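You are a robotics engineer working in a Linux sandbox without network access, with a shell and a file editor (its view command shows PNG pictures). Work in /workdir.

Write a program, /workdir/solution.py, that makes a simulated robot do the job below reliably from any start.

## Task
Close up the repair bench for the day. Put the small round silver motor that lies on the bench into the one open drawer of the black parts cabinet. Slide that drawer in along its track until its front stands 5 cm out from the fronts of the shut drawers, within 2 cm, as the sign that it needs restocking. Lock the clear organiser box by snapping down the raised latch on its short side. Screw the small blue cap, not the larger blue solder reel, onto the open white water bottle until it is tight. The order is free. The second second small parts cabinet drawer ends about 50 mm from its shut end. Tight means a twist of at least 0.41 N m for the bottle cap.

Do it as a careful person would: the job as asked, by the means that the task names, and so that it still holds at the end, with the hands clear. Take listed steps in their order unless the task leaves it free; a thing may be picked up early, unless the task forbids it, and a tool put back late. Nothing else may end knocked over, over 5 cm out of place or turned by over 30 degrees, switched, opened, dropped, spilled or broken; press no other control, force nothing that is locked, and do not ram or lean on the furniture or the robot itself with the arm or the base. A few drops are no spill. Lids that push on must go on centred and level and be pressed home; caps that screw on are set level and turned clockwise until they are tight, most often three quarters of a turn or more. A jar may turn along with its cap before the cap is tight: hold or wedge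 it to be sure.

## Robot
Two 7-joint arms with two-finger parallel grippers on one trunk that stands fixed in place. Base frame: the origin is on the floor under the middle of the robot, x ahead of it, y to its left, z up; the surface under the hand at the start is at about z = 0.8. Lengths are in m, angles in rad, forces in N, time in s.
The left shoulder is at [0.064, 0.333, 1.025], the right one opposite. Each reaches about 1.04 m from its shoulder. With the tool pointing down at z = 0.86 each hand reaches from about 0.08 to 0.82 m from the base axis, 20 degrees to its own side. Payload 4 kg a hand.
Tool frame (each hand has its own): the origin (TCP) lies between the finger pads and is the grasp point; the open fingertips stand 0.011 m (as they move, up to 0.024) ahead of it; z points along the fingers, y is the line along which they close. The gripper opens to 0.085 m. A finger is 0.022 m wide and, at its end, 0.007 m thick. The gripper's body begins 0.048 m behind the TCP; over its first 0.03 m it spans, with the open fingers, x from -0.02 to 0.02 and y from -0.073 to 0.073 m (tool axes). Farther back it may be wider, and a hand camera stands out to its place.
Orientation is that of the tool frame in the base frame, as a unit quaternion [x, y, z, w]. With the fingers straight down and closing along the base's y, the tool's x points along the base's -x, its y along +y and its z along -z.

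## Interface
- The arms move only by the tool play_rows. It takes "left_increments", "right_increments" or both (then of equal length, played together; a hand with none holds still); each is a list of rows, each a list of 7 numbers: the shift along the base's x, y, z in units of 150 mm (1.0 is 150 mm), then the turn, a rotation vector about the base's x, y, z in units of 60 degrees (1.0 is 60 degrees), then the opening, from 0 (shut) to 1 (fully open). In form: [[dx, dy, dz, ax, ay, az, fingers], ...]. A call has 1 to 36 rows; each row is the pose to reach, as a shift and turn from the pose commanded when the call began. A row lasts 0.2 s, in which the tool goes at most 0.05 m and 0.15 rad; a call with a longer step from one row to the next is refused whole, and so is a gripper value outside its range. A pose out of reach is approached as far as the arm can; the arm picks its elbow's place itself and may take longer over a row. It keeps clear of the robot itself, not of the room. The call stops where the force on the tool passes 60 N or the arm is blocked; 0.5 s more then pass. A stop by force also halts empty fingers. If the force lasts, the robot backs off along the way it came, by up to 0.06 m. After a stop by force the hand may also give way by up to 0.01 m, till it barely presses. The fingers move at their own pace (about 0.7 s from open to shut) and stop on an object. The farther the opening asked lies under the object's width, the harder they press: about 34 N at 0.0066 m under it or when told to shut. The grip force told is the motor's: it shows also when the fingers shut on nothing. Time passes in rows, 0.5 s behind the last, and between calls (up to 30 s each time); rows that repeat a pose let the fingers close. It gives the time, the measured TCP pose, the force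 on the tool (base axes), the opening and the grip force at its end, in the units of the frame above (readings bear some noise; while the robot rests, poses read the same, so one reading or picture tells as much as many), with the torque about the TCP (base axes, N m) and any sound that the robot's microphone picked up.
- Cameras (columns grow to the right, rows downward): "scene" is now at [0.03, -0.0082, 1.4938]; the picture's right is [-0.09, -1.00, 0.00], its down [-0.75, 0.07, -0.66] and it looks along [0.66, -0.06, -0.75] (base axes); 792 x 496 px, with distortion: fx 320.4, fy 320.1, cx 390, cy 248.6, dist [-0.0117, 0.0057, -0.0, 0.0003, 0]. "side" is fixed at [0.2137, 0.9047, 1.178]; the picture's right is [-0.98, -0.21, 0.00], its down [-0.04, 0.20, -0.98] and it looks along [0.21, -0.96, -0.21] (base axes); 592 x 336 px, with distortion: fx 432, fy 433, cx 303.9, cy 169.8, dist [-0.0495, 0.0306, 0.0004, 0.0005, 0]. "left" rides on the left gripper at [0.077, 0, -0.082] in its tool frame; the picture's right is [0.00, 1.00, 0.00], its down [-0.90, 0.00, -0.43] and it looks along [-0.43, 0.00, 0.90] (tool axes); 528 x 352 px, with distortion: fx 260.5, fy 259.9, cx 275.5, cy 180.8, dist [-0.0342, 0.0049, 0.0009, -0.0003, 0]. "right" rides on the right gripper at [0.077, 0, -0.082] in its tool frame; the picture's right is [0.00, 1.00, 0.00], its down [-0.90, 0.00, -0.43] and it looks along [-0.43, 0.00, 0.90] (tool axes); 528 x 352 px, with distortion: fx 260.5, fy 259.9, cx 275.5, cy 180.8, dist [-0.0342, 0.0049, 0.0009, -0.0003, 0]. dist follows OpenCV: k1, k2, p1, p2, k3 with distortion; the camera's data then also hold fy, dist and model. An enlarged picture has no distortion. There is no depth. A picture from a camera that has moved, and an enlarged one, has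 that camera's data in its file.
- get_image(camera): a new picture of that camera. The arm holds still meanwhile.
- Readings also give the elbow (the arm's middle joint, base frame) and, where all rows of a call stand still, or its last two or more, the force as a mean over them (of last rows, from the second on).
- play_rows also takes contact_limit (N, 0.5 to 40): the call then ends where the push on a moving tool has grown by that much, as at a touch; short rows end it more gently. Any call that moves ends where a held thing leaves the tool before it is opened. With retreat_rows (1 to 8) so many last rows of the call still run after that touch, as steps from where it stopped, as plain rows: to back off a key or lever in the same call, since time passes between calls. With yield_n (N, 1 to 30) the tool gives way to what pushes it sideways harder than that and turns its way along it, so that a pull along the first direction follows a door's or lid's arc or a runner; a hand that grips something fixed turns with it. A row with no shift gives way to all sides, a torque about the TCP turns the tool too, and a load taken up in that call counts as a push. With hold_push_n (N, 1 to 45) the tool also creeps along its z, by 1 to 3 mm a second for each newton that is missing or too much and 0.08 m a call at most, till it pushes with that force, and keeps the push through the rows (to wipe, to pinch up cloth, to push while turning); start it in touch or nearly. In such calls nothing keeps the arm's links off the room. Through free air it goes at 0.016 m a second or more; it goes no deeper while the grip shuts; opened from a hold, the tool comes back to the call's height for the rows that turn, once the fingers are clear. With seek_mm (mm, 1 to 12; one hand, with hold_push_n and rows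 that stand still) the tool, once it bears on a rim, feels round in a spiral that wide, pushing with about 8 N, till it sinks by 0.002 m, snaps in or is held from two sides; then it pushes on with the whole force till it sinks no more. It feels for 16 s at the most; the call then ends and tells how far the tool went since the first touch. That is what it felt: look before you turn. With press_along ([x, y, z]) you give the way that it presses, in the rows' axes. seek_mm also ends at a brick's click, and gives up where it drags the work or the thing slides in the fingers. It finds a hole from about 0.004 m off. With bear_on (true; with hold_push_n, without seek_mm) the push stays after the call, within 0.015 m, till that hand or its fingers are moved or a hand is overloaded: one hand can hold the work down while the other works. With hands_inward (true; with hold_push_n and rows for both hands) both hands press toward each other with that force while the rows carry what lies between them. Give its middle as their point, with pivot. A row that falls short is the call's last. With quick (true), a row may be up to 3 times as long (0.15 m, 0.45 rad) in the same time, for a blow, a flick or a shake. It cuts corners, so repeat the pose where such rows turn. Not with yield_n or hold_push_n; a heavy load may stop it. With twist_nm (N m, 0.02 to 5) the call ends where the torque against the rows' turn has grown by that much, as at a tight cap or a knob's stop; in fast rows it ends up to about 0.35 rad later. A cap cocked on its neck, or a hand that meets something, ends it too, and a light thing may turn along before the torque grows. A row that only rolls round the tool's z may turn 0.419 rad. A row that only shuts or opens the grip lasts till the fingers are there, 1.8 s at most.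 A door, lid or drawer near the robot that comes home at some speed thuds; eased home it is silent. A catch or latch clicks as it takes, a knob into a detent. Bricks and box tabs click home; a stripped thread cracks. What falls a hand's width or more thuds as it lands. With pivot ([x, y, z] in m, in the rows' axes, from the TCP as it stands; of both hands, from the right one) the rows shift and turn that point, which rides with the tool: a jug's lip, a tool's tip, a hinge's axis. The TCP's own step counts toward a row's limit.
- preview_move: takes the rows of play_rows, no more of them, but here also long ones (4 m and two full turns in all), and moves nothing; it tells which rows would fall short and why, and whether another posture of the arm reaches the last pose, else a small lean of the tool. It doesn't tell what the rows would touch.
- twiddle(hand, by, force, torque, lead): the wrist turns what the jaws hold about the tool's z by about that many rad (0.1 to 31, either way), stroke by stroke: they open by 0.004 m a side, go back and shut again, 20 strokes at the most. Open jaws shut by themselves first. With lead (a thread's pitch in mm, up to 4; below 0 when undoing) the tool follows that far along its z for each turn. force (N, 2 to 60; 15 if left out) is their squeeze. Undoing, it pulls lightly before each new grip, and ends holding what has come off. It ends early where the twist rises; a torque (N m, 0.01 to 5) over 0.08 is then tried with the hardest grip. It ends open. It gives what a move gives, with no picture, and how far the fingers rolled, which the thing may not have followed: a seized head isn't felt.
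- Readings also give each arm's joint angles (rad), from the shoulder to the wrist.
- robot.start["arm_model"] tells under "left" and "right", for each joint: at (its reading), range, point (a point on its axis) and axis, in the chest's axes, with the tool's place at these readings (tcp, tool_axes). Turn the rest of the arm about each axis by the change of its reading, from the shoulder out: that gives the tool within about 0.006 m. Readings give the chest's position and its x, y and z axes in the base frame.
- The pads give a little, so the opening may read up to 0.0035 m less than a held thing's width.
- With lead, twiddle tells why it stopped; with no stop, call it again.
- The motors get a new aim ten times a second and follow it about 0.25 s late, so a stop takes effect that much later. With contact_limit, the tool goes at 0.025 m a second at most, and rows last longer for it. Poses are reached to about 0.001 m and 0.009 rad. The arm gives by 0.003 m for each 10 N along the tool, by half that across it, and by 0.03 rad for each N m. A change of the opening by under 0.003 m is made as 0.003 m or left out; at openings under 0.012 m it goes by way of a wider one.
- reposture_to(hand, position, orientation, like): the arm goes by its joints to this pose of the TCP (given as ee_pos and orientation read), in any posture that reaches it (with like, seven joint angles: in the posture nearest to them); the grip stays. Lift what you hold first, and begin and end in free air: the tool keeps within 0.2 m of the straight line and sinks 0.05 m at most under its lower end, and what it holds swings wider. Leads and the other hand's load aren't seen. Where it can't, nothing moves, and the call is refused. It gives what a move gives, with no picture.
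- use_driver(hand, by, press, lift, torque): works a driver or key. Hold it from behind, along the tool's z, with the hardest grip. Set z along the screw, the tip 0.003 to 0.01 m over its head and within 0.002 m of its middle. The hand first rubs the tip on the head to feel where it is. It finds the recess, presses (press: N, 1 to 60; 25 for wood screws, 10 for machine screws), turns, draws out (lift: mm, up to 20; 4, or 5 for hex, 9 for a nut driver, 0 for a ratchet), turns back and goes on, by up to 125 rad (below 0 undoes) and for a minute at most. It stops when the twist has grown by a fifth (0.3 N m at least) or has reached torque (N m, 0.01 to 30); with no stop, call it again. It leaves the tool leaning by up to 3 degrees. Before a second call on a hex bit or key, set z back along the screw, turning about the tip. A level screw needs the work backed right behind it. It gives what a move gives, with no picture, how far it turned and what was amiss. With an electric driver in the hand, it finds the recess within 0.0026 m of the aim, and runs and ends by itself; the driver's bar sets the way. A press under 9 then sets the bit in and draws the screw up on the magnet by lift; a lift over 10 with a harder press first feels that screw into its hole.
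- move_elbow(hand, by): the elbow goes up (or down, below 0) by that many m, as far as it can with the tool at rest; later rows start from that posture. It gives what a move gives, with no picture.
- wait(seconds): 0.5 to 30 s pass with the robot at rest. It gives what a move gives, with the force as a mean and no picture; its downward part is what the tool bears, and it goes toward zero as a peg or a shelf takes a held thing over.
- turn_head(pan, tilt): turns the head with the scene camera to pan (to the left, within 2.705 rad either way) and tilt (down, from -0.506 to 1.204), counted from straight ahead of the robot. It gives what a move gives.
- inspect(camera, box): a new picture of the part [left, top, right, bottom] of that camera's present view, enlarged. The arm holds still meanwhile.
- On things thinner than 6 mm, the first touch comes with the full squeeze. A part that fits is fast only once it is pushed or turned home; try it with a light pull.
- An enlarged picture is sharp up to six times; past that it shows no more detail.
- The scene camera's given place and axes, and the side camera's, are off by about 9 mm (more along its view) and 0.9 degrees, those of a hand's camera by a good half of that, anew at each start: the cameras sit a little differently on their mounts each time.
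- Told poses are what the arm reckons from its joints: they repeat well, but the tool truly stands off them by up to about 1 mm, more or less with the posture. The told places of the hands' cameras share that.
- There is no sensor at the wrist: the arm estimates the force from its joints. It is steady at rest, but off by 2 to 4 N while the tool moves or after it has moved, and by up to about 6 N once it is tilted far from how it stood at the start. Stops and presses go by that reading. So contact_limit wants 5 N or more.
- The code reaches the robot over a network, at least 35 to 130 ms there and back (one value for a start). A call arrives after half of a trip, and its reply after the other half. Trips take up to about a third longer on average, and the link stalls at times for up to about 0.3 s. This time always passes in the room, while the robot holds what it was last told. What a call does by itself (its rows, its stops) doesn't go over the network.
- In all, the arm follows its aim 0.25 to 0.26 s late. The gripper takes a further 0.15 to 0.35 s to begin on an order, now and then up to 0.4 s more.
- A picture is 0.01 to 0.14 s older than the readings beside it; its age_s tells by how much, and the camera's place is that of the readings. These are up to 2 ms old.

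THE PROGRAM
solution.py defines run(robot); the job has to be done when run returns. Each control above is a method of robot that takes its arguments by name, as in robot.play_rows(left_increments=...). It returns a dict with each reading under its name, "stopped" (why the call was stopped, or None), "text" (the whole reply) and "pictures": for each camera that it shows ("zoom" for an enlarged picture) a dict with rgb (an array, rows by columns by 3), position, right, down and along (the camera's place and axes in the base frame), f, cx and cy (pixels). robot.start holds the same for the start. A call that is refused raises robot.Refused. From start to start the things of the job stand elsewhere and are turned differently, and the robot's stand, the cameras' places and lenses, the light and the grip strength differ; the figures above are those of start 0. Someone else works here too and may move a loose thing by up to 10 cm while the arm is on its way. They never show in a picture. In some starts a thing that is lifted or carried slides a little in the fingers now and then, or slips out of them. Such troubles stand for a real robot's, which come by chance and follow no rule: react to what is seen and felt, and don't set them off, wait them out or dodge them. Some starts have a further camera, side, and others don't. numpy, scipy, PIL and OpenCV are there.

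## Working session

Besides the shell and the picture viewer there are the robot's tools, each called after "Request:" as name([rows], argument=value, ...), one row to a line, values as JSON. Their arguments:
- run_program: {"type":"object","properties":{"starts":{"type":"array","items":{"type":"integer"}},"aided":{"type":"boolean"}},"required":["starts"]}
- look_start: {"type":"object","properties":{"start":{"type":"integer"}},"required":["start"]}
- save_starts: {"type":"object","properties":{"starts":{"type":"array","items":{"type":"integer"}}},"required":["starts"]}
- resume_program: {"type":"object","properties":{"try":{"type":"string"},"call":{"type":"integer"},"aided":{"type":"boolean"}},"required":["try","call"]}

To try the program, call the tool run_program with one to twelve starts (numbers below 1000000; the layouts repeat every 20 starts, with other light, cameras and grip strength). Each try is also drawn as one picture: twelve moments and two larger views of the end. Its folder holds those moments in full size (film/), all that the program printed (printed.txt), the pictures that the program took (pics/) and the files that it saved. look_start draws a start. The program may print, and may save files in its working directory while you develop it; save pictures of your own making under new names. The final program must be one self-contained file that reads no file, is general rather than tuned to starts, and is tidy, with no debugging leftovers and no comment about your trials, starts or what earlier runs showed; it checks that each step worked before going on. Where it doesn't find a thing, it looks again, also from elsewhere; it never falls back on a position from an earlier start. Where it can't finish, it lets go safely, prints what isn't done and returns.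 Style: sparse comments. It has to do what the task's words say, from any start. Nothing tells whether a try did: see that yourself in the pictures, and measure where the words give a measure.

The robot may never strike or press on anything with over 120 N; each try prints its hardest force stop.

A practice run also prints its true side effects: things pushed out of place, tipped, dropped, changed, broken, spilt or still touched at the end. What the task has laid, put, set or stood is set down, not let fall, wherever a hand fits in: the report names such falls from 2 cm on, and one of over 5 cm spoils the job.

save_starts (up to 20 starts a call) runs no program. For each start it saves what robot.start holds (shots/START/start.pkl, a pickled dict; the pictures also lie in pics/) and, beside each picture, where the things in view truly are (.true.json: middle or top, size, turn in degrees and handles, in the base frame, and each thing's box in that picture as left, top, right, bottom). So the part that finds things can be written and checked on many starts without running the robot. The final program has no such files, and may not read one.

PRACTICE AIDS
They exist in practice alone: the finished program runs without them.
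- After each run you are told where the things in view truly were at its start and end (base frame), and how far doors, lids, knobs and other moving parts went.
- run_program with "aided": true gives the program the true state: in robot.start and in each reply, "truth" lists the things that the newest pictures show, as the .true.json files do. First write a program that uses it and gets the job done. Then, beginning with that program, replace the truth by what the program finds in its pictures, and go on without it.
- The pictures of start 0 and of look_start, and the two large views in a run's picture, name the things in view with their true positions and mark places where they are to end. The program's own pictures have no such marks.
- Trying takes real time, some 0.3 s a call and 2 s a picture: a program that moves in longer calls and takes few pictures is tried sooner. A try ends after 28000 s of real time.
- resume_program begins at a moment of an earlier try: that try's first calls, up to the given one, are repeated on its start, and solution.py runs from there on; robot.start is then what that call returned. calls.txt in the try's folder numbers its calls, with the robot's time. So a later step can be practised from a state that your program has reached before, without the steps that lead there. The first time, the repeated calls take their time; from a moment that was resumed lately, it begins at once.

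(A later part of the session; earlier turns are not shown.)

Request:
run_program(starts=[210,211,212,213,214,215,216,217,218,219])

```text
start 210: the program ran to its end; ended at 577 s after 276 calls; force stops 0; side effects: none; picture: runs/047_start210/film.png
truly, at the start (base frame, m): rumble motor middle [0.331, -0.014, 0.81], turned -40.0 degrees; second second small parts cabinet drawer middle [0.785, -0.332, 0.975], slid to 0.1248 (shut 0.0, open 0.125); organiser latch middle [0.597, 0.265, 0.845], turned to 80.0 degrees (shut 0.0, open 80.0); water bottle middle [0.36, 0.169, 0.914], turned -122.0 degrees; bottle cap middle [0.32, -0.09, 0.808], turned -90.0 degrees; circuit board middle [0.53, -0.14, 0.809], turned -90.0 degrees
truly, at the end (base frame, m): rumble motor middle [0.851, -0.332, 0.968], turned 0.0 degrees; second second small parts cabinet drawer middle [0.857, -0.332, 0.975], slid to 0.0525 (shut 0.0, open 0.125); organiser latch middle [0.597, 0.276, 0.833], turned to -0.0 degrees (shut 0.0, open 80.0); water bottle middle [0.359, 0.168, 0.914], turned -124.0 degrees; spray bottle trigger middle [0.615, -0.488, 1.025], turned to -0.0 degrees (shut 0.0, open 20.0); spray bottle middle [0.615, -0.525, 0.935], turned -90.0 degrees; tested stamp middle [0.5, -0.435, 0.838], turned 0.0 degrees; repair ticket middle [0.5, -0.53, 0.8], turned -90.0 degrees; direction pad middle [0.527, 0.502, 0.806], turned -90.0 degrees; compartment divider middle [0.54, 0.457, 0.821], turned -90.0 degrees; flex film bag middle [0.559, 0.432, 0.841], its own corners [[0.534, 0.469, 0.842], [0.538, 0.392, 0.837], [0.577, 0.402, 0.842], [0.586, 0.466, 0.841]], 100% lying open; direction pad middle [0.544, 0.476, 0.806], turned -65.0 degrees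; flex film bag middle [0.566, 0.423, 0.84], its own corners [[0.531, 0.474, 0.841], [0.534, 0.377, 0.835], [0.598, 0.374, 0.841], [0.602, 0.467, 0.837]], 100% lying open; organiser lid middle [0.587, 0.397, 0.849], turned to -0.0 degrees (shut 0.0, open 185.0); bottle cap middle [0.359, 0.168, 1.024], turned 126.0 degrees; boot-shaped trigger middle [0.58, 0.383, 0.824], turned -90.0 degrees
truly, parts that move: second second small parts cabinet drawer slides from 0 (shut) to 125 (open) mm: 124.8 at the start, 52.5 to 124.8 on the way, 52.5 at the end; organiser latch turns from 0 (shut) to 80 (open) degrees: 80 at the start, -0 to 80 on the way, -0 at the end; spray bottle trigger turns from 0 (shut) to 20 (open) degrees: -0 at the start, -0 to -0 on the way, -0 at the end; organiser lid turns from 0 (shut) to 185 (open) degrees: -0 at the start, -0 to -0 on the way, -0 at the end; top left small parts cabinet drawer slides from 0 (shut) to 125 (open) mm: 0 at the start, 0 to 0 on the way, 0 at the end; top second small parts cabinet drawer slides from 0 (shut) to 125 (open) mm: 0 at the start, 0 to 0 on the way, 0 at the end; top third small parts cabinet drawer slides from 0 (shut) to 125 (open) mm: 0 at the start, 0 to 0 on the way, 0 at the end; second third small parts cabinet drawer slides from 0 (shut) to 125 (open) mm: 0 at the start, 0 to 0 on the way, 0 at the end

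start 211: the program ran to its end; ended at 585 s after 297 calls; force stops 0; side effects: none; picture: runs/047_start211/film.png
truly, at the start (base frame, m): rumble motor middle [0.471, -0.286, 0.81], turned -62.0 degrees; second second small parts cabinet drawer inside top [0.837, -0.332, 0.958], turned -90.0 degrees; second second small parts cabinet drawer middle [0.835, -0.332, 0.975], slid to 0.1248 (shut 0.0, open 0.125); organiser latch middle [0.647, 0.265, 0.845], turned to 80.0 degrees (shut 0.0, open 80.0); water bottle middle [0.384, 0.163, 0.914], turned -161.0 degrees; bottle cap middle [0.37, -0.09, 0.808], turned -90.0 degrees
truly, at the end (base frame, m): rumble motor middle [0.917, -0.308, 0.968], turned 2.0 degrees; second second small parts cabinet drawer middle [0.911, -0.332, 0.975], slid to 0.0489 (shut 0.0, open 0.125); organiser latch middle [0.647, 0.276, 0.833], turned to -0.0 degrees (shut 0.0, open 80.0); water bottle middle [0.382, 0.165, 0.914], turned -159.0 degrees; spray bottle trigger middle [0.665, -0.488, 1.025], turned to -0.0 degrees (shut 0.0, open 20.0); tested stamp middle [0.55, -0.435, 0.838], turned 0.0 degrees; repair ticket middle [0.55, -0.53, 0.8], turned -90.0 degrees; spray bottle middle [0.665, -0.525, 0.935], turned -90.0 degrees; direction pad middle [0.577, 0.502, 0.806], turned -90.0 degrees; compartment divider middle [0.59, 0.457, 0.821], turned -90.0 degrees; flex film bag middle [0.609, 0.432, 0.841], its own corners [[0.584, 0.469, 0.842], [0.588, 0.392, 0.837], [0.627, 0.402, 0.842], [0.636, 0.466, 0.841]], 100% lying open; direction pad middle [0.594, 0.476, 0.806], turned -65.0 degrees; flex film bag middle [0.616, 0.423, 0.84], its own corners [[0.581, 0.474, 0.841], [0.584, 0.377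, 0.835], [0.648, 0.374, 0.841], [0.652, 0.467, 0.837]], 100% lying open; bottle cap middle [0.382, 0.165, 1.024], turned 120.0 degrees; organiser lid middle [0.637, 0.397, 0.849], turned to -0.0 degrees (shut 0.0, open 185.0)
truly, parts that move: second second small parts cabinet drawer slides from 0 (shut) to 125 (open) mm: 124.8 at the start, 48.9 to 124.8 on the way, 48.9 at the end; organiser latch turns from 0 (shut) to 80 (open) degrees: 80 at the start, -0 to 80 on the way, -0 at the end; spray bottle trigger turns from 0 (shut) to 20 (open) degrees: -0 at the start, -0 to -0 on the way, -0 at the end; organiser lid turns from 0 (shut) to 185 (open) degrees: -0 at the start, -0 to -0 on the way, -0 at the end; top left small parts cabinet drawer slides from 0 (shut) to 125 (open) mm: 0 at the start, 0 to 0 on the way, 0 at the end; top second small parts cabinet drawer slides from 0 (shut) to 125 (open) mm: 0 at the start, 0 to 0 on the way, 0 at the end; top third small parts cabinet drawer slides from 0 (shut) to 125 (open) mm: 0 at the start, 0 to 0 on the way, 0 at the end; second third small parts cabinet drawer slides from 0 (shut) to 125 (open) mm: 0 at the start, 0 to 0 on the way, 0 at the end

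start 212: the program ran to its end; ended at 564 s after 276 calls; force stops 0; side effects: none; picture: runs/047_start212/film.png
truly, at the start (base frame, m): rumble motor middle [0.26, -0.242, 0.81], turned -90.0 degrees; second second small parts cabinet drawer inside top [0.787, -0.282, 0.958], turned -90.0 degrees; second second small parts cabinet drawer middle [0.785, -0.282, 0.975], slid to 0.1248 (shut 0.0, open 0.125); organiser latch middle [0.597, 0.315, 0.845], turned to 80.0 degrees (shut 0.0, open 80.0); water bottle middle [0.392, 0.288, 0.914], turned 136.0 degrees; bottle cap middle [0.32, -0.04, 0.808], turned -90.0 degrees; circuit board middle [0.53, -0.09, 0.809], turned -90.0 degrees
truly, at the end (base frame, m): rumble motor middle [0.859, -0.288, 0.968], turned 34.0 degrees; second second small parts cabinet drawer middle [0.86, -0.282, 0.975], slid to 0.0503 (shut 0.0, open 0.125); organiser latch middle [0.597, 0.326, 0.833], turned to -0.0 degrees (shut 0.0, open 80.0); water bottle middle [0.393, 0.288, 0.914], turned 134.0 degrees; spray bottle trigger middle [0.615, -0.438, 1.025], turned to -0.0 degrees (shut 0.0, open 20.0); bottle cap middle [0.393, 0.288, 1.024], turned 145.0 degrees; spray bottle middle [0.615, -0.475, 0.935], turned -90.0 degrees; flex film bag middle [0.559, 0.482, 0.841], its own corners [[0.534, 0.519, 0.842], [0.538, 0.442, 0.837], [0.577, 0.452, 0.842], [0.586, 0.516, 0.841]], 100% lying open; compartment divider middle [0.54, 0.507, 0.821], turned -90.0 degrees; direction pad middle [0.527, 0.552, 0.806], turned -90.0 degrees; flex film bag middle [0.566, 0.473, 0.84], its own corners [[0.531, 0.524, 0.841], [0.534, 0.427, 0.835], [0.598, 0.424, 0.841], [0.602, 0.517, 0.837]], 100% lying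 open; repair ticket middle [0.5, -0.48, 0.8], turned -90.0 degrees; direction pad middle [0.544, 0.526, 0.806], turned -65.0 degrees; organiser lid middle [0.587, 0.447, 0.849], turned to -0.0 degrees (shut 0.0, open 185.0); tested stamp middle [0.5, -0.385, 0.838], turned 0.0 degrees; compartment divider middle [0.54, 0.391, 0.821], turned -90.0 degrees
truly, parts that move: second second small parts cabinet drawer slides from 0 (shut) to 125 (open) mm: 124.8 at the start, 50.3 to 124.8 on the way, 50.3 at the end; organiser latch turns from 0 (shut) to 80 (open) degrees: 80 at the start, -0 to 80 on the way, -0 at the end; spray bottle trigger turns from 0 (shut) to 20 (open) degrees: -0 at the start, -0 to -0 on the way, -0 at the end; organiser lid turns from 0 (shut) to 185 (open) degrees: -0 at the start, -0 to -0 on the way, -0 at the end; top second small parts cabinet drawer slides from 0 (shut) to 125 (open) mm: 0 at the start, 0 to 0 on the way, 0 at the end; top left small parts cabinet drawer slides from 0 (shut) to 125 (open) mm: 0 at the start, 0 to 0 on the way, 0 at the end; top third small parts cabinet drawer slides from 0 (shut) to 125 (open) mm: 0 at the start, 0 to 0 on the way, 0 at the end; second third small parts cabinet drawer slides from 0 (shut) to 125 (open) mm: 0 at the start, 0 to 0 on the way, 0 at the end

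start 213: the program ran to its end; ended at 575 s after 280 calls; force stops 0; side effects: none; picture: runs/047_start213/film.png
truly, at the start (base frame, m): rumble motor middle [0.273, -0.317, 0.81], turned 180.0 degrees; second second small parts cabinet drawer inside top [0.837, -0.232, 0.958], turned -90.0 degrees; second second small parts cabinet drawer middle [0.835, -0.232, 0.975], slid to 0.1248 (shut 0.0, open 0.125); organiser latch middle [0.647, 0.365, 0.845], turned to 80.0 degrees (shut 0.0, open 80.0); water bottle middle [0.413, 0.264, 0.914], turned -166.0 degrees; bottle cap middle [0.37, 0.01, 0.808], turned -90.0 degrees; spray bottle trigger middle [0.665, -0.388, 1.025], turned to -0.0 degrees (shut 0.0, open 20.0)
truly, at the end (base frame, m): rumble motor middle [0.949, -0.241, 0.968], turned -43.0 degrees; second second small parts cabinet drawer inside top [0.913, -0.232, 0.958], turned -90.0 degrees; second second small parts cabinet drawer middle [0.911, -0.232, 0.975], slid to 0.0485 (shut 0.0, open 0.125); organiser latch middle [0.647, 0.376, 0.833], turned to -0.0 degrees (shut 0.0, open 80.0); water bottle middle [0.41, 0.264, 0.914], turned -167.0 degrees; bottle cap middle [0.41, 0.264, 1.024], turned 133.0 degrees; spray bottle trigger middle [0.665, -0.388, 1.025], turned to -0.0 degrees (shut 0.0, open 20.0); flex film bag middle [0.609, 0.532, 0.841], its own corners [[0.584, 0.569, 0.842], [0.588, 0.492, 0.837], [0.627, 0.502, 0.842], [0.636, 0.566, 0.841]], 100% lying open; compartment divider middle [0.59, 0.557, 0.821], turned -90.0 degrees; flex film bag middle [0.616, 0.523, 0.84], its own corners [[0.581, 0.574, 0.841], [0.584, 0.477, 0.835], [0.648, 0.474, 0.841], [0.652, 0.567, 0.837]], 100% lying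 open; direction pad middle [0.577, 0.602, 0.806], turned -90.0 degrees; direction pad middle [0.594, 0.576, 0.806], turned -65.0 degrees; organiser lid middle [0.637, 0.497, 0.849], turned to -0.0 degrees (shut 0.0, open 185.0); compartment divider middle [0.59, 0.441, 0.821], turned -90.0 degrees; repair ticket middle [0.55, -0.43, 0.8], turned -90.0 degrees; spray bottle middle [0.665, -0.425, 0.935], turned -90.0 degrees
truly, parts that move: second second small parts cabinet drawer slides from 0 (shut) to 125 (open) mm: 124.8 at the start, 48.5 to 124.8 on the way, 48.5 at the end; organiser latch turns from 0 (shut) to 80 (open) degrees: 80 at the start, -0 to 80 on the way, -0 at the end; spray bottle trigger turns from 0 (shut) to 20 (open) degrees: -0 at the start, -0 to -0 on the way, -0 at the end; organiser lid turns from 0 (shut) to 185 (open) degrees: -0 at the start, -0 to -0 on the way, -0 at the end; top second small parts cabinet drawer slides from 0 (shut) to 125 (open) mm: 0 at the start, 0 to 0 on the way, 0 at the end; top third small parts cabinet drawer slides from 0 (shut) to 125 (open) mm: 0 at the start, 0 to 0 on the way, 0 at the end; top left small parts cabinet drawer slides from 0 (shut) to 125 (open) mm: 0 at the start, 0 to 0 on the way, 0 at the end; second third small parts cabinet drawer slides from 0 (shut) to 125 (open) mm: 0 at the start, 0 to 0 on the way, 0 at the end

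start 214: the program ran to its end; ended at 638 s after 298 calls; force stops 0; side effects: none; picture: runs/047_start214/film.png
truly, at the start (base frame, m): rumble motor middle [0.363, -0.248, 0.81], turned 169.0 degrees; second second small parts cabinet drawer inside top [0.787, -0.282, 0.958], turned -90.0 degrees; second second small parts cabinet drawer middle [0.785, -0.282, 0.975], slid to 0.1248 (shut 0.0, open 0.125); organiser latch middle [0.597, 0.315, 0.845], turned to 80.0 degrees (shut 0.0, open 80.0); water bottle middle [0.299, 0.052, 0.914], turned 157.0 degrees; bottle cap middle [0.32, -0.04, 0.808], turned -90.0 degrees; circuit board middle [0.53, -0.09, 0.809], turned -90.0 degrees; spray bottle trigger middle [0.615, -0.438, 1.025], turned to -0.0 degrees (shut 0.0, open 20.0); rear cover middle [0.53, -0.23, 0.808], turned -101.0 degrees
truly, at the end (base frame, m): rumble motor middle [0.858, -0.29, 0.968], turned -1.0 degrees; second second small parts cabinet drawer middle [0.858, -0.282, 0.975], slid to 0.0514 (shut 0.0, open 0.125); organiser latch middle [0.597, 0.326, 0.833], turned to -0.0 degrees (shut 0.0, open 80.0); water bottle middle [0.3, 0.052, 0.914], turned 155.0 degrees; spray bottle trigger middle [0.615, -0.438, 1.025], turned to -0.0 degrees (shut 0.0, open 20.0); spray bottle middle [0.615, -0.475, 0.935], turned -90.0 degrees; flex film bag middle [0.559, 0.482, 0.841], its own corners [[0.534, 0.519, 0.842], [0.538, 0.442, 0.837], [0.577, 0.452, 0.842], [0.586, 0.516, 0.841]], 100% lying open; compartment divider middle [0.54, 0.507, 0.821], turned -90.0 degrees; direction pad middle [0.527, 0.552, 0.806], turned -90.0 degrees; flex film bag middle [0.566, 0.473, 0.84], its own corners [[0.531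, 0.524, 0.841], [0.534, 0.427, 0.835], [0.598, 0.424, 0.841], [0.602, 0.517, 0.837]], 100% lying open; repair ticket middle [0.5, -0.48, 0.8], turned -90.0 degrees; direction pad middle [0.544, 0.526, 0.806], turned -65.0 degrees; tested stamp middle [0.5, -0.385, 0.838], turned 0.0 degrees; organiser lid middle [0.587, 0.447, 0.849], turned to -0.0 degrees (shut 0.0, open 185.0); compartment divider middle [0.54, 0.391, 0.821], turned -90.0 degrees; boot-shaped trigger middle [0.58, 0.433, 0.824], turned -90.0 degrees
truly, parts that move: second second small parts cabinet drawer slides from 0 (shut) to 125 (open) mm: 124.8 at the start, 51.4 to 124.8 on the way, 51.4 at the end; organiser latch turns from 0 (shut) to 80 (open) degrees: 80 at the start, -0 to 80 on the way, -0 at the end; spray bottle trigger turns from 0 (shut) to 20 (open) degrees: -0 at the start, -0 to -0 on the way, -0 at the end; organiser lid turns from 0 (shut) to 185 (open) degrees: -0 at the start, -0 to -0 on the way, -0 at the end; top second small parts cabinet drawer slides from 0 (shut) to 125 (open) mm: 0 at the start, 0 to 0 on the way, 0 at the end; top left small parts cabinet drawer slides from 0 (shut) to 125 (open) mm: 0 at the start, 0 to 0 on the way, 0 at the end; top third small parts cabinet drawer slides from 0 (shut) to 125 (open) mm: 0 at the start, 0 to 0 on the way, 0 at the end; second left small parts cabinet drawer slides from 0 (shut) to 125 (open) mm: 0 at the start, 0 to 0 on the way, 0 at the end

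start 215: the program ran to its end; ended at 554 s after 280 calls; force stops 0; side effects: none; picture: runs/047_start215/film.png
truly, at the start (base frame, m): rumble motor middle [0.382, -0.306, 0.81], turned -31.0 degrees; second second small parts cabinet drawer middle [0.835, -0.282, 0.975], slid to 0.1248 (shut 0.0, open 0.125); organiser latch middle [0.647, 0.315, 0.845], turned to 80.0 degrees (shut 0.0, open 80.0); water bottle middle [0.389, 0.325, 0.914], turned 97.0 degrees; bottle cap middle [0.37, -0.04, 0.808], turned -90.0 degrees
truly, at the end (base frame, m): rumble motor middle [0.903, -0.282, 0.968], turned 0.0 degrees; second second small parts cabinet drawer inside top [0.91, -0.282, 0.958], turned -90.0 degrees; second second small parts cabinet drawer middle [0.909, -0.282, 0.975], slid to 0.0513 (shut 0.0, open 0.125); organiser latch middle [0.647, 0.326, 0.833], turned to -0.0 degrees (shut 0.0, open 80.0); water bottle middle [0.388, 0.324, 0.914], turned 96.0 degrees; bottle cap middle [0.388, 0.324, 1.024], turned 138.0 degrees; spray bottle trigger middle [0.665, -0.438, 1.025], turned to -0.0 degrees (shut 0.0, open 20.0); compartment divider middle [0.59, 0.507, 0.821], turned -90.0 degrees; direction pad middle [0.577, 0.552, 0.806], turned -90.0 degrees; flex film bag middle [0.609, 0.482, 0.841], its own corners [[0.584, 0.519, 0.842], [0.588, 0.442, 0.837], [0.627, 0.452, 0.842], [0.636, 0.516, 0.841]], 100% lying open; repair ticket middle [0.55, -0.48, 0.8], turned -90.0 degrees; spray bottle middle [0.665, -0.475, 0.935], turned -90.0 degrees; flex film bag middle [0.616, 0.473, 0.84], its own corners [[0.581, 0.524, 0.841], [0.584, 0.427, 0.835], [0.648, 0.424, 0.841], [0.652, 0.517, 0.837]], 100% lying open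; direction pad middle [0.594, 0.526, 0.806], turned -65.0 degrees; tested stamp middle [0.55, -0.385, 0.838], turned 0.0 degrees; organiser lid middle [0.637, 0.447, 0.849], turned to -0.0 degrees (shut 0.0, open 185.0)
truly, parts that move: second second small parts cabinet drawer slides from 0 (shut) to 125 (open) mm: 124.8 at the start, 51.3 to 124.8 on the way, 51.3 at the end; organiser latch turns from 0 (shut) to 80 (open) degrees: 80 at the start, -0 to 80 on the way, -0 at the end; spray bottle trigger turns from 0 (shut) to 20 (open) degrees: -0 at the start, -0 to -0 on the way, -0 at the end; organiser lid turns from 0 (shut) to 185 (open) degrees: -0 at the start, -0 to -0 on the way, -0 at the end; top left small parts cabinet drawer slides from 0 (shut) to 125 (open) mm: 0 at the start, 0 to 0 on the way, 0 at the end; top second small parts cabinet drawer slides from 0 (shut) to 125 (open) mm: 0 at the start, 0 to 0 on the way, 0 at the end; top third small parts cabinet drawer slides from 0 (shut) to 125 (open) mm: 0 at the start, 0 to 0 on the way, 0 at the end; second third small parts cabinet drawer slides from 0 (shut) to 125 (open) mm: 0 at the start, 0 to 0 on the way, 0 at the end

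start 216: the program ran to its end; ended at 630 s after 319 calls; force stops 0; side effects: none; picture: runs/047_start216/film.png
truly, at the start (base frame, m): rumble motor middle [0.373, -0.02, 0.81], turned 58.0 degrees; second second small parts cabinet drawer middle [0.785, -0.282, 0.975], slid to 0.1248 (shut 0.0, open 0.125); organiser latch middle [0.597, 0.315, 0.845], turned to 80.0 degrees (shut 0.0, open 80.0); water bottle middle [0.428, 0.095, 0.914], turned -166.0 degrees; bottle cap middle [0.32, -0.04, 0.808], turned -90.0 degrees
truly, at the end (base frame, m): rumble motor middle [0.855, -0.281, 0.968], turned 2.0 degrees; second second small parts cabinet drawer middle [0.858, -0.282, 0.975], slid to 0.0516 (shut 0.0, open 0.125); organiser latch middle [0.597, 0.326, 0.833], turned to -0.0 degrees (shut 0.0, open 80.0); water bottle middle [0.427, 0.093, 0.914], turned -169.0 degrees; spray bottle trigger middle [0.615, -0.438, 1.025], turned to -0.0 degrees (shut 0.0, open 20.0); spray bottle middle [0.615, -0.475, 0.935], turned -90.0 degrees; flex film bag middle [0.559, 0.482, 0.841], its own corners [[0.534, 0.519, 0.842], [0.538, 0.442, 0.837], [0.577, 0.452, 0.842], [0.586, 0.516, 0.841]], 100% lying open; direction pad middle [0.527, 0.552, 0.806], turned -90.0 degrees; flex film bag middle [0.566, 0.473, 0.84], its own corners [[0.531, 0.524, 0.841], [0.534, 0.427, 0.835], [0.598, 0.424, 0.841], [0.602, 0.517, 0.837]], 100% lying open; repair ticket middle [0.5, -0.48, 0.8], turned -90.0 degrees; direction pad middle [0.544, 0.526, 0.806], turned -65.0 degrees; tested stamp middle [0.5, -0.385, 0.838], turned 0.0 degrees; organiser lid middle [0.587, 0.447, 0.849], turned to -0.0 degrees (shut 0.0, open 185.0); compartment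 divider middle [0.54, 0.391, 0.821], turned -90.0 degrees; glossy ribbed trigger middle [0.58, 0.407, 0.834], turned -90.0 degrees; parts organiser middle [0.587, 0.452, 0.821], turned -90.0 degrees
truly, parts that move: second second small parts cabinet drawer slides from 0 (shut) to 125 (open) mm: 124.8 at the start, 51.6 to 124.8 on the way, 51.6 at the end; organiser latch turns from 0 (shut) to 80 (open) degrees: 80 at the start, -0 to 80 on the way, -0 at the end; spray bottle trigger turns from 0 (shut) to 20 (open) degrees: -0 at the start, -0 to -0 on the way, -0 at the end; organiser lid turns from 0 (shut) to 185 (open) degrees: -0 at the start, -0 to -0 on the way, -0 at the end; top second small parts cabinet drawer slides from 0 (shut) to 125 (open) mm: 0 at the start, 0 to 0 on the way, 0 at the end; top third small parts cabinet drawer slides from 0 (shut) to 125 (open) mm: 0 at the start, 0 to 0 on the way, 0 at the end; top left small parts cabinet drawer slides from 0 (shut) to 125 (open) mm: 0 at the start, 0 to 0 on the way, 0 at the end; second third small parts cabinet drawer slides from 0 (shut) to 125 (open) mm: 0 at the start, 0 to 0 on the way, 0 at the end

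start 217: the program ran to its end; ended at 563 s after 274 calls; force stops 0; side effects: none; picture: runs/047_start217/film.png
truly, at the start (base frame, m): rumble motor middle [0.224, -0.063, 0.81], turned 157.0 degrees; second second small parts cabinet drawer inside top [0.737, -0.332, 0.958], turned -90.0 degrees; second second small parts cabinet drawer middle [0.735, -0.332, 0.975], slid to 0.1248 (shut 0.0, open 0.125); organiser latch middle [0.547, 0.265, 0.845], turned to 80.0 degrees (shut 0.0, open 80.0); water bottle middle [0.342, 0.012, 0.914], turned 156.0 degrees; bottle cap middle [0.27, -0.09, 0.808], turned -90.0 degrees; circuit board middle [0.48, -0.01, 0.809], turned -82.0 degrees
truly, at the end (base frame, m): rumble motor middle [0.809, -0.334, 0.968], turned 0.0 degrees; second second small parts cabinet drawer inside top [0.813, -0.332, 0.958], turned -90.0 degrees; second second small parts cabinet drawer middle [0.811, -0.332, 0.975], slid to 0.0483 (shut 0.0, open 0.125); organiser latch middle [0.547, 0.276, 0.833], turned to -0.0 degrees (shut 0.0, open 80.0); water bottle middle [0.343, 0.012, 0.914], turned 153.0 degrees; spray bottle trigger middle [0.565, -0.488, 1.025], turned to -0.0 degrees (shut 0.0, open 20.0); spray bottle middle [0.565, -0.525, 0.935], turned -90.0 degrees; tested stamp middle [0.45, -0.435, 0.838], turned 0.0 degrees; repair ticket middle [0.45, -0.53, 0.8], turned -90.0 degrees; direction pad middle [0.477, 0.502, 0.806], turned -90.0 degrees; compartment divider middle [0.49, 0.457, 0.821], turned -90.0 degrees; flex film bag middle [0.509, 0.432, 0.841], its own corners [[0.484, 0.469, 0.842], [0.488, 0.392, 0.837], [0.527, 0.402, 0.842], [0.536, 0.466, 0.841]], 100% lying open; flex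 film bag middle [0.516, 0.423, 0.84], its own corners [[0.481, 0.474, 0.841], [0.484, 0.377, 0.835], [0.548, 0.374, 0.841], [0.552, 0.467, 0.837]], 100% lying open; direction pad middle [0.494, 0.476, 0.806], turned -65.0 degrees; organiser lid middle [0.537, 0.397, 0.849], turned to -0.0 degrees (shut 0.0, open 185.0); parts organiser middle [0.537, 0.403, 0.821], turned -90.0 degrees
truly, parts that move: second second small parts cabinet drawer slides from 0 (shut) to 125 (open) mm: 124.8 at the start, 48.3 to 124.8 on the way, 48.3 at the end; organiser latch turns from 0 (shut) to 80 (open) degrees: 80 at the start, -0 to 80 on the way, -0 at the end; spray bottle trigger turns from 0 (shut) to 20 (open) degrees: -0 at the start, -0 to -0 on the way, -0 at the end; organiser lid turns from 0 (shut) to 185 (open) degrees: -0 at the start, -0 to -0 on the way, -0 at the end; top left small parts cabinet drawer slides from 0 (shut) to 125 (open) mm: 0 at the start, 0 to 0 on the way, 0 at the end; top second small parts cabinet drawer slides from 0 (shut) to 125 (open) mm: 0 at the start, 0 to 0 on the way, 0 at the end; second left small parts cabinet drawer slides from 0 (shut) to 125 (open) mm: 0 at the start, 0 to 0 on the way, 0 at the end; top third small parts cabinet drawer slides from 0 (shut) to 125 (open) mm: 0 at the start, 0 to 0 on the way, 0 at the end

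start 218: the program ran to its end; ended at 552 s after 276 calls; force stops 0; side effects: none; picture: runs/047_start218/film.png
truly, at the start (base frame, m): rumble motor middle [0.249, -0.229, 0.81], turned 165.0 degrees; second second small parts cabinet drawer inside top [0.787, -0.282, 0.958], turned -90.0 degrees; second second small parts cabinet drawer middle [0.785, -0.282, 0.975], slid to 0.1248 (shut 0.0, open 0.125); organiser latch middle [0.597, 0.315, 0.845], turned to 80.0 degrees (shut 0.0, open 80.0); water bottle middle [0.249, 0.24, 0.914], turned 69.0 degrees; bottle cap middle [0.32, -0.04, 0.808], turned -90.0 degrees; spray bottle trigger middle [0.615, -0.438, 1.025], turned to -0.0 degrees (shut 0.0, open 20.0); circuit board middle [0.53, -0.09, 0.809], turned -90.0 degrees; rear cover middle [0.53, -0.23, 0.808], turned -101.0 degrees
truly, at the end (base frame, m): rumble motor middle [0.868, -0.272, 0.968], turned -6.0 degrees; second second small parts cabinet drawer middle [0.858, -0.282, 0.975], slid to 0.0516 (shut 0.0, open 0.125); organiser latch middle [0.597, 0.326, 0.833], turned to -0.0 degrees (shut 0.0, open 80.0); water bottle middle [0.248, 0.24, 0.914], turned 68.0 degrees; spray bottle trigger middle [0.615, -0.438, 1.025], turned to -0.0 degrees (shut 0.0, open 20.0); spray bottle middle [0.615, -0.475, 0.935], turned -90.0 degrees; flex film bag middle [0.559, 0.482, 0.841], its own corners [[0.534, 0.519, 0.842], [0.538, 0.442, 0.837], [0.577, 0.452, 0.842], [0.586, 0.516, 0.841]], 100% lying open; compartment divider middle [0.54, 0.507, 0.821], turned -90.0 degrees; direction pad middle [0.527, 0.552, 0.806], turned -90.0 degrees; bottle cap middle [0.248, 0.24, 1.024], turned 127.0 degrees; flex film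 bag middle [0.566, 0.473, 0.84], its own corners [[0.531, 0.524, 0.841], [0.534, 0.427, 0.835], [0.598, 0.424, 0.841], [0.602, 0.517, 0.837]], 100% lying open; repair ticket middle [0.5, -0.48, 0.8], turned -90.0 degrees; direction pad middle [0.544, 0.526, 0.806], turned -65.0 degrees; tested stamp middle [0.5, -0.385, 0.838], turned 0.0 degrees; organiser lid middle [0.587, 0.447, 0.849], turned to -0.0 degrees (shut 0.0, open 185.0); compartment divider middle [0.54, 0.391, 0.821], turned -90.0 degrees
truly, parts that move: second second small parts cabinet drawer slides from 0 (shut) to 125 (open) mm: 124.8 at the start, 51.6 to 124.8 on the way, 51.6 at the end; organiser latch turns from 0 (shut) to 80 (open) degrees: 80 at the start, -0 to 80 on the way, -0 at the end; spray bottle trigger turns from 0 (shut) to 20 (open) degrees: -0 at the start, -0 to -0 on the way, -0 at the end; organiser lid turns from 0 (shut) to 185 (open) degrees: -0 at the start, -0 to -0 on the way, -0 at the end; top second small parts cabinet drawer slides from 0 (shut) to 125 (open) mm: 0 at the start, 0 to 0 on the way, 0 at the end; top third small parts cabinet drawer slides from 0 (shut) to 125 (open) mm: 0 at the start, 0 to 0 on the way, 0 at the end; top left small parts cabinet drawer slides from 0 (shut) to 125 (open) mm: 0 at the start, 0 to 0 on the way, 0 at the end; second third small parts cabinet drawer slides from 0 (shut) to 125 (open) mm: 0 at the start, 0 to 0 on the way, 0 at the end

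start 219: the program ran to its end; ended at 565 s after 281 calls; force stops 0; side effects: none; picture: runs/047_start219/film.png
truly, at the start (base frame, m): rumble motor middle [0.404, -0.254, 0.81], turned 151.0 degrees; second second small parts cabinet drawer inside top [0.837, -0.282, 0.958], turned -90.0 degrees; second second small parts cabinet drawer middle [0.835, -0.282, 0.975], slid to 0.1248 (shut 0.0, open 0.125); organiser latch middle [0.647, 0.315, 0.845], turned to 80.0 degrees (shut 0.0, open 80.0); water bottle middle [0.309, 0.046, 0.914], turned -154.0 degrees; bottle cap middle [0.37, -0.04, 0.808], turned -90.0 degrees
truly, at the end (base frame, m): rumble motor middle [0.901, -0.282, 0.968], turned -1.0 degrees; second second small parts cabinet drawer middle [0.908, -0.282, 0.975], slid to 0.0518 (shut 0.0, open 0.125); water bottle middle [0.309, 0.046, 0.914], turned -154.0 degrees; spray bottle trigger middle [0.665, -0.438, 1.025], turned to -0.0 degrees (shut 0.0, open 20.0); compartment divider middle [0.59, 0.507, 0.821], turned -90.0 degrees; direction pad middle [0.577, 0.552, 0.806], turned -90.0 degrees; flex film bag middle [0.609, 0.482, 0.841], its own corners [[0.584, 0.519, 0.842], [0.588, 0.442, 0.837], [0.627, 0.452, 0.842], [0.636, 0.516, 0.841]], 100% lying open; repair ticket middle [0.55, -0.48, 0.8], turned -90.0 degrees; spray bottle middle [0.665, -0.475, 0.935], turned -90.0 degrees; flex film bag middle [0.616, 0.473, 0.84], its own corners [[0.581, 0.524, 0.841], [0.584, 0.427, 0.835], [0.648, 0.424, 0.841], [0.652, 0.517, 0.837]], 100% lying open; direction pad middle [0.594, 0.526, 0.806], turned -65.0 degrees; tested stamp middle [0.55, -0.385, 0.838], turned 0.0 degrees; organiser lid middle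 [0.637, 0.447, 0.849], turned to -0.0 degrees (shut 0.0, open 185.0); compartment divider middle [0.59, 0.391, 0.821], turned -90.0 degrees; battery cover middle [0.634, 0.499, 0.805], turned -91.0 degrees; boot-shaped trigger middle [0.63, 0.433, 0.824], turned -90.0 degrees
truly, parts that move: second second small parts cabinet drawer slides from 0 (shut) to 125 (open) mm: 124.8 at the start, 51.8 to 124.8 on the way, 51.8 at the end; organiser latch turns from 0 (shut) to 80 (open) degrees: 80 at the start, -0 to 80 on the way, -0 at the end; spray bottle trigger turns from 0 (shut) to 20 (open) degrees: -0 at the start, -0 to -0 on the way, -0 at the end; organiser lid turns from 0 (shut) to 185 (open) degrees: -0 at the start, -0 to -0 on the way, -0 at the end; top left small parts cabinet drawer slides from 0 (shut) to 125 (open) mm: 0 at the start, 0 to 0 on the way, 0 at the end; top second small parts cabinet drawer slides from 0 (shut) to 125 (open) mm: 0 at the start, 0 to 0 on the way, 0 at the end; top third small parts cabinet drawer slides from 0 (shut) to 125 (open) mm: 0 at the start, 0 to 0 on the way, 0 at the end; second third small parts cabinet drawer slides from 0 (shut) to 125 (open) mm: 0 at the start, 0 to 0 on the way, 0 at the end
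```

```bash
cd /workdir; md5sum solution.py dev/final_2.py; ls runs | tail -15; ls runs/047_start214; cat dev/mont.py
```

```text
a1e1afd836104c91125a07894001f1ed  solution.py
a1e1afd836104c91125a07894001f1ed  dev/final_2.py
045_start517
045_start583
046_start502
046_start517
046_start551
047_start210
047_start211
047_start212
047_start213
047_start214
047_start215
047_start216
047_start217
047_start218
047_start219
calls.txt
film
film.png
pics
printed.txt
solution.py
import cv2,numpy as np,sys
def mont(files,cols=2,w=None,out='/workdir/pics/v.png',label=False):
    ims=[cv2.imread(f) if isinstance(f,str) else f for f in files]
    w=w or max(i.shape[1] for i in ims)
    ims=[cv2.resize(i,(w,int(i.shape[0]*w/i.shape[1])),interpolation=cv2.INTER_AREA if i.shape[1]>w else cv2.INTER_CUBIC) for i in ims]
    if label:
        for i,f in zip(ims,files): cv2.putText(i,f[-22:-4] if isinstance(f,str) else '',(3,14),0,0.45,(0,0,255),1)
    h=max(i.shape[0] for i in ims)
    ims=[np.pad(i,((0,h-i.shape[0]),(0,0),(0,0))) for i in ims]
    while len(ims)%cols: ims.append(ims[0]*0)
    cv2.imwrite(out,np.vstack([np.hstack(ims[i:i+cols]) for i in range(0,len(ims),cols)]))
if __name__=='__main__':
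    mont(sys.argv[3:],int(sys.argv[1]),int(sys.argv[2]),label=True)
```

```bash
cd /workdir; ls runs/047_start214/film; python dev/mont.py 2 640 runs/047_start214/film/11_* runs/047_start216/film/11_* runs/047_start217/film/11_* runs/047_start219/film/11_*
```

```text
00_0s.png
01_25s.png
02_64s.png
03_96s.png
04_122s.png
05_166s.png
06_198s.png
07_259s.png
08_336s.png
09_427s.png
10_537s.png
11_638s.png
```

View /workdir/pics/v.png

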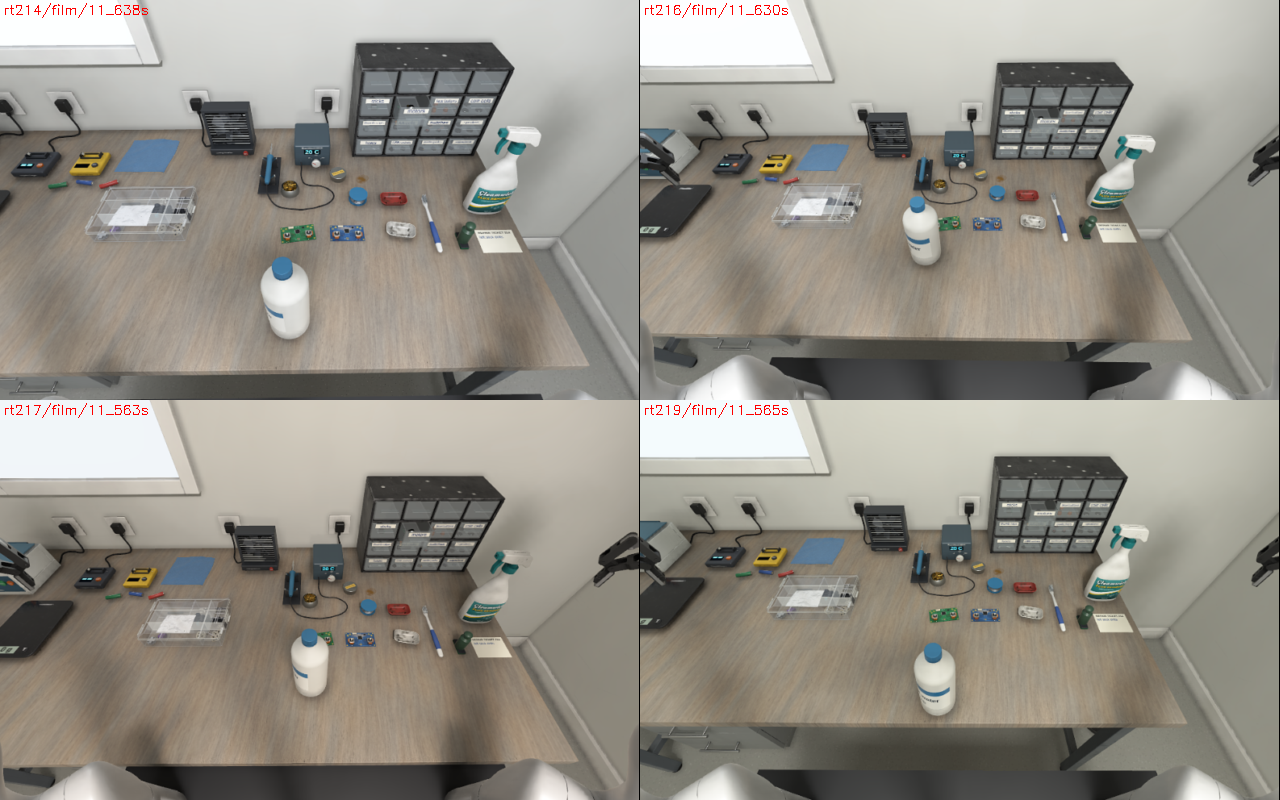

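```bash
cd /workdir; for k in 210 211 214 216; do echo == $k; wc -l runs/047_start$k/calls.txt; ls runs/047_start$k/pics | grep png | tr '\n' ' '; echo; done; sed -n 1,12p runs/047_start211/calls.txt | cut -c1-220
```

```text
== 210
276 runs/047_start210/calls.txt
000_left.png 000_right.png 000_scene.png 000_side.png 007_left.png 011_left.png 015_left.png 019_left.png 022_left.png 029_right.png 033_right.png 037_right.png 041_right.png 044_right.png 051_scene.png 052_zoom.png 053_zoom.png 054_zoom.png 055_zoom.png 056_zoom.png 057_zoom.png 058_zoom.png 059_zoom.png 060_zoom.png 064_left.png 065_zoom.png 074_left.png 075_zoom.png 081_left.png 082_zoom.png 092_left.png 093_zoom.png 097_left.png 098_zoom.png 101_left.png 102_zoom.png 111_right.png 112_zoom.png 115_right.png 116_zoom.png 120_right.png 121_zoom.png 126_right.png 127_zoom.png 130_right.png 131_zoom.png 135_right.png 136_zoom.png 140_right.png 141_zoom.png 145_right.png 146_zoom.png 150_right.png 151_zoom.png 168_right.png 169_zoom.png 176_right.png 177_zoom.png 181_right.png 182_zoom.png 185_right.png 186_zoom.png 200_right.png 201_zoom.png 204_right.png 205_zoom.png 209_right.png 210_zoom.png 218_left.png 219_zoom.png 223_left.png 224_zoom.png 228_left.png 229_zoom.png 230_left.png 235_left.png 236_zoom.png 239_left.png 240_zoom.png 247_left.png 248_zoom.png 253_left.png 254_zoom.png 256_left.png 257_zoom.png 268_left.png 269_zoom.png 270_left.png 271_zoom.png 276_left.png 277_zoom.png 285_left.png 286_zoom.png 
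== 211
297 runs/047_start211/calls.txt
000_left.png 000_right.png 000_scene.png 000_side.png 007_left.png 011_left.png 015_left.png 019_left.png 022_left.png 029_right.png 033_right.png 037_right.png 041_right.png 044_right.png 051_scene.png 052_zoom.png 053_zoom.png 054_zoom.png 055_zoom.png 056_zoom.png 057_zoom.png 058_zoom.png 059_zoom.png 060_zoom.png 064_left.png 065_zoom.png 074_left.png 075_zoom.png 081_left.png 082_zoom.png 092_left.png 093_zoom.png 097_left.png 098_zoom.png 101_left.png 102_zoom.png 110_right.png 111_zoom.png 114_right.png 115_zoom.png 119_right.png 120_zoom.png 125_right.png 126_zoom.png 129_right.png 130_zoom.png 134_right.png 135_zoom.png 139_right.png 140_zoom.png 144_right.png 145_zoom.png 149_right.png 150_zoom.png 167_right.png 168_zoom.png 175_right.png 176_zoom.png 180_right.png 181_zoom.png 184_right.png 185_zoom.png 199_right.png 200_zoom.png 203_right.png 204_zoom.png 207_right.png 208_zoom.png 217_left.png 218_zoom.png 221_left.png 222_zoom.png 227_left.png 228_zoom.png 229_left.png 233_left.png 234_zoom.png 238_left.png 239_zoom.png 245_left.png 246_zoom.png 251_left.png 252_zoom.png 254_left.png 255_zoom.png 269_left.png 270_zoom.png 271_left.png 272_zoom.png 278_left.png 279_zoom.png 289_left.png 290_zoom.png 309_left.png 310_zoom.png 
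== 214
298 runs/047_start214/calls.txt
000_left.png 000_right.png 000_scene.png 000_side.png 007_left.png 011_left.png 015_left.png 019_left.png 022_left.png 029_right.png 033_right.png 037_right.png 041_right.png 044_right.png 051_scene.png 052_zoom.png 053_zoom.png 054_zoom.png 055_zoom.png 056_zoom.png 057_zoom.png 058_zoom.png 059_zoom.png 060_zoom.png 064_left.png 065_zoom.png 074_left.png 075_zoom.png 081_left.png 082_zoom.png 092_left.png 093_zoom.png 097_left.png 098_zoom.png 101_left.png 102_zoom.png 111_right.png 112_zoom.png 115_right.png 116_zoom.png 120_right.png 121_zoom.png 126_right.png 127_zoom.png 130_right.png 131_zoom.png 135_right.png 136_zoom.png 140_right.png 141_zoom.png 145_right.png 146_zoom.png 150_right.png 151_zoom.png 168_right.png 169_zoom.png 176_right.png 177_zoom.png 181_right.png 182_zoom.png 185_right.png 186_zoom.png 200_right.png 201_zoom.png 204_right.png 205_zoom.png 208_right.png 209_zoom.png 218_left.png 219_zoom.png 222_left.png 223_zoom.png 228_left.png 229_zoom.png 230_left.png 234_left.png 235_zoom.png 238_left.png 239_zoom.png 260_left.png 261_zoom.png 264_left.png 265_zoom.png 271_left.png 272_zoom.png 278_left.png 279_zoom.png 281_left.png 282_zoom.png 293_left.png 294_zoom.png 296_left.png 297_zoom.png 302_left.png 303_zoom.png 310_left.png 311_zoom.png 
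== 216
319 runs/047_start216/calls.txt
000_left.png 000_right.png 000_scene.png 000_side.png 007_left.png 011_left.png 015_left.png 019_left.png 022_left.png 029_right.png 033_right.png 037_right.png 041_right.png 044_right.png 051_scene.png 052_zoom.png 053_zoom.png 054_zoom.png 055_zoom.png 056_zoom.png 057_zoom.png 058_zoom.png 059_zoom.png 060_zoom.png 064_left.png 065_zoom.png 074_left.png 075_zoom.png 081_left.png 082_zoom.png 092_left.png 093_zoom.png 097_left.png 098_zoom.png 101_left.png 102_zoom.png 111_right.png 112_zoom.png 115_right.png 116_zoom.png 120_right.png 121_zoom.png 126_right.png 127_zoom.png 130_right.png 131_zoom.png 135_right.png 136_zoom.png 140_right.png 141_zoom.png 145_right.png 146_zoom.png 150_right.png 151_zoom.png 165_right.png 166_zoom.png 170_right.png 171_zoom.png 174_right.png 175_zoom.png 180_right.png 181_zoom.png 184_right.png 185_zoom.png 189_right.png 190_zoom.png 206_right.png 207_zoom.png 215_right.png 216_zoom.png 219_right.png 220_zoom.png 223_right.png 224_zoom.png 238_right.png 239_zoom.png 242_right.png 243_zoom.png 246_right.png 247_zoom.png 256_left.png 257_zoom.png 260_left.png 261_zoom.png 265_left.png 266_zoom.png 267_left.png 272_left.png 273_zoom.png 276_left.png 277_zoom.png 284_left.png 285_zoom.png 290_left.png 291_zoom.png 293_left.png 294_zoom.png 308_left.png 309_zoom.png 310_left.png 311_zoom.png 316_left.png 317_zoom.png 328_left.png 329_zoom.png 
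1 8.3 s reposture_to
2 9.3 s play_rows
3 13.2 s reposture_to
4 14.1 s play_rows
5 14.2 s get_image
6 19.3 s reposture_to
7 20.2 s play_rows
8 20.3 s get_image
9 23.9 s reposture_to
10 24.8 s play_rows
11 24.9 s get_image
12 31.4 s reposture_to
```

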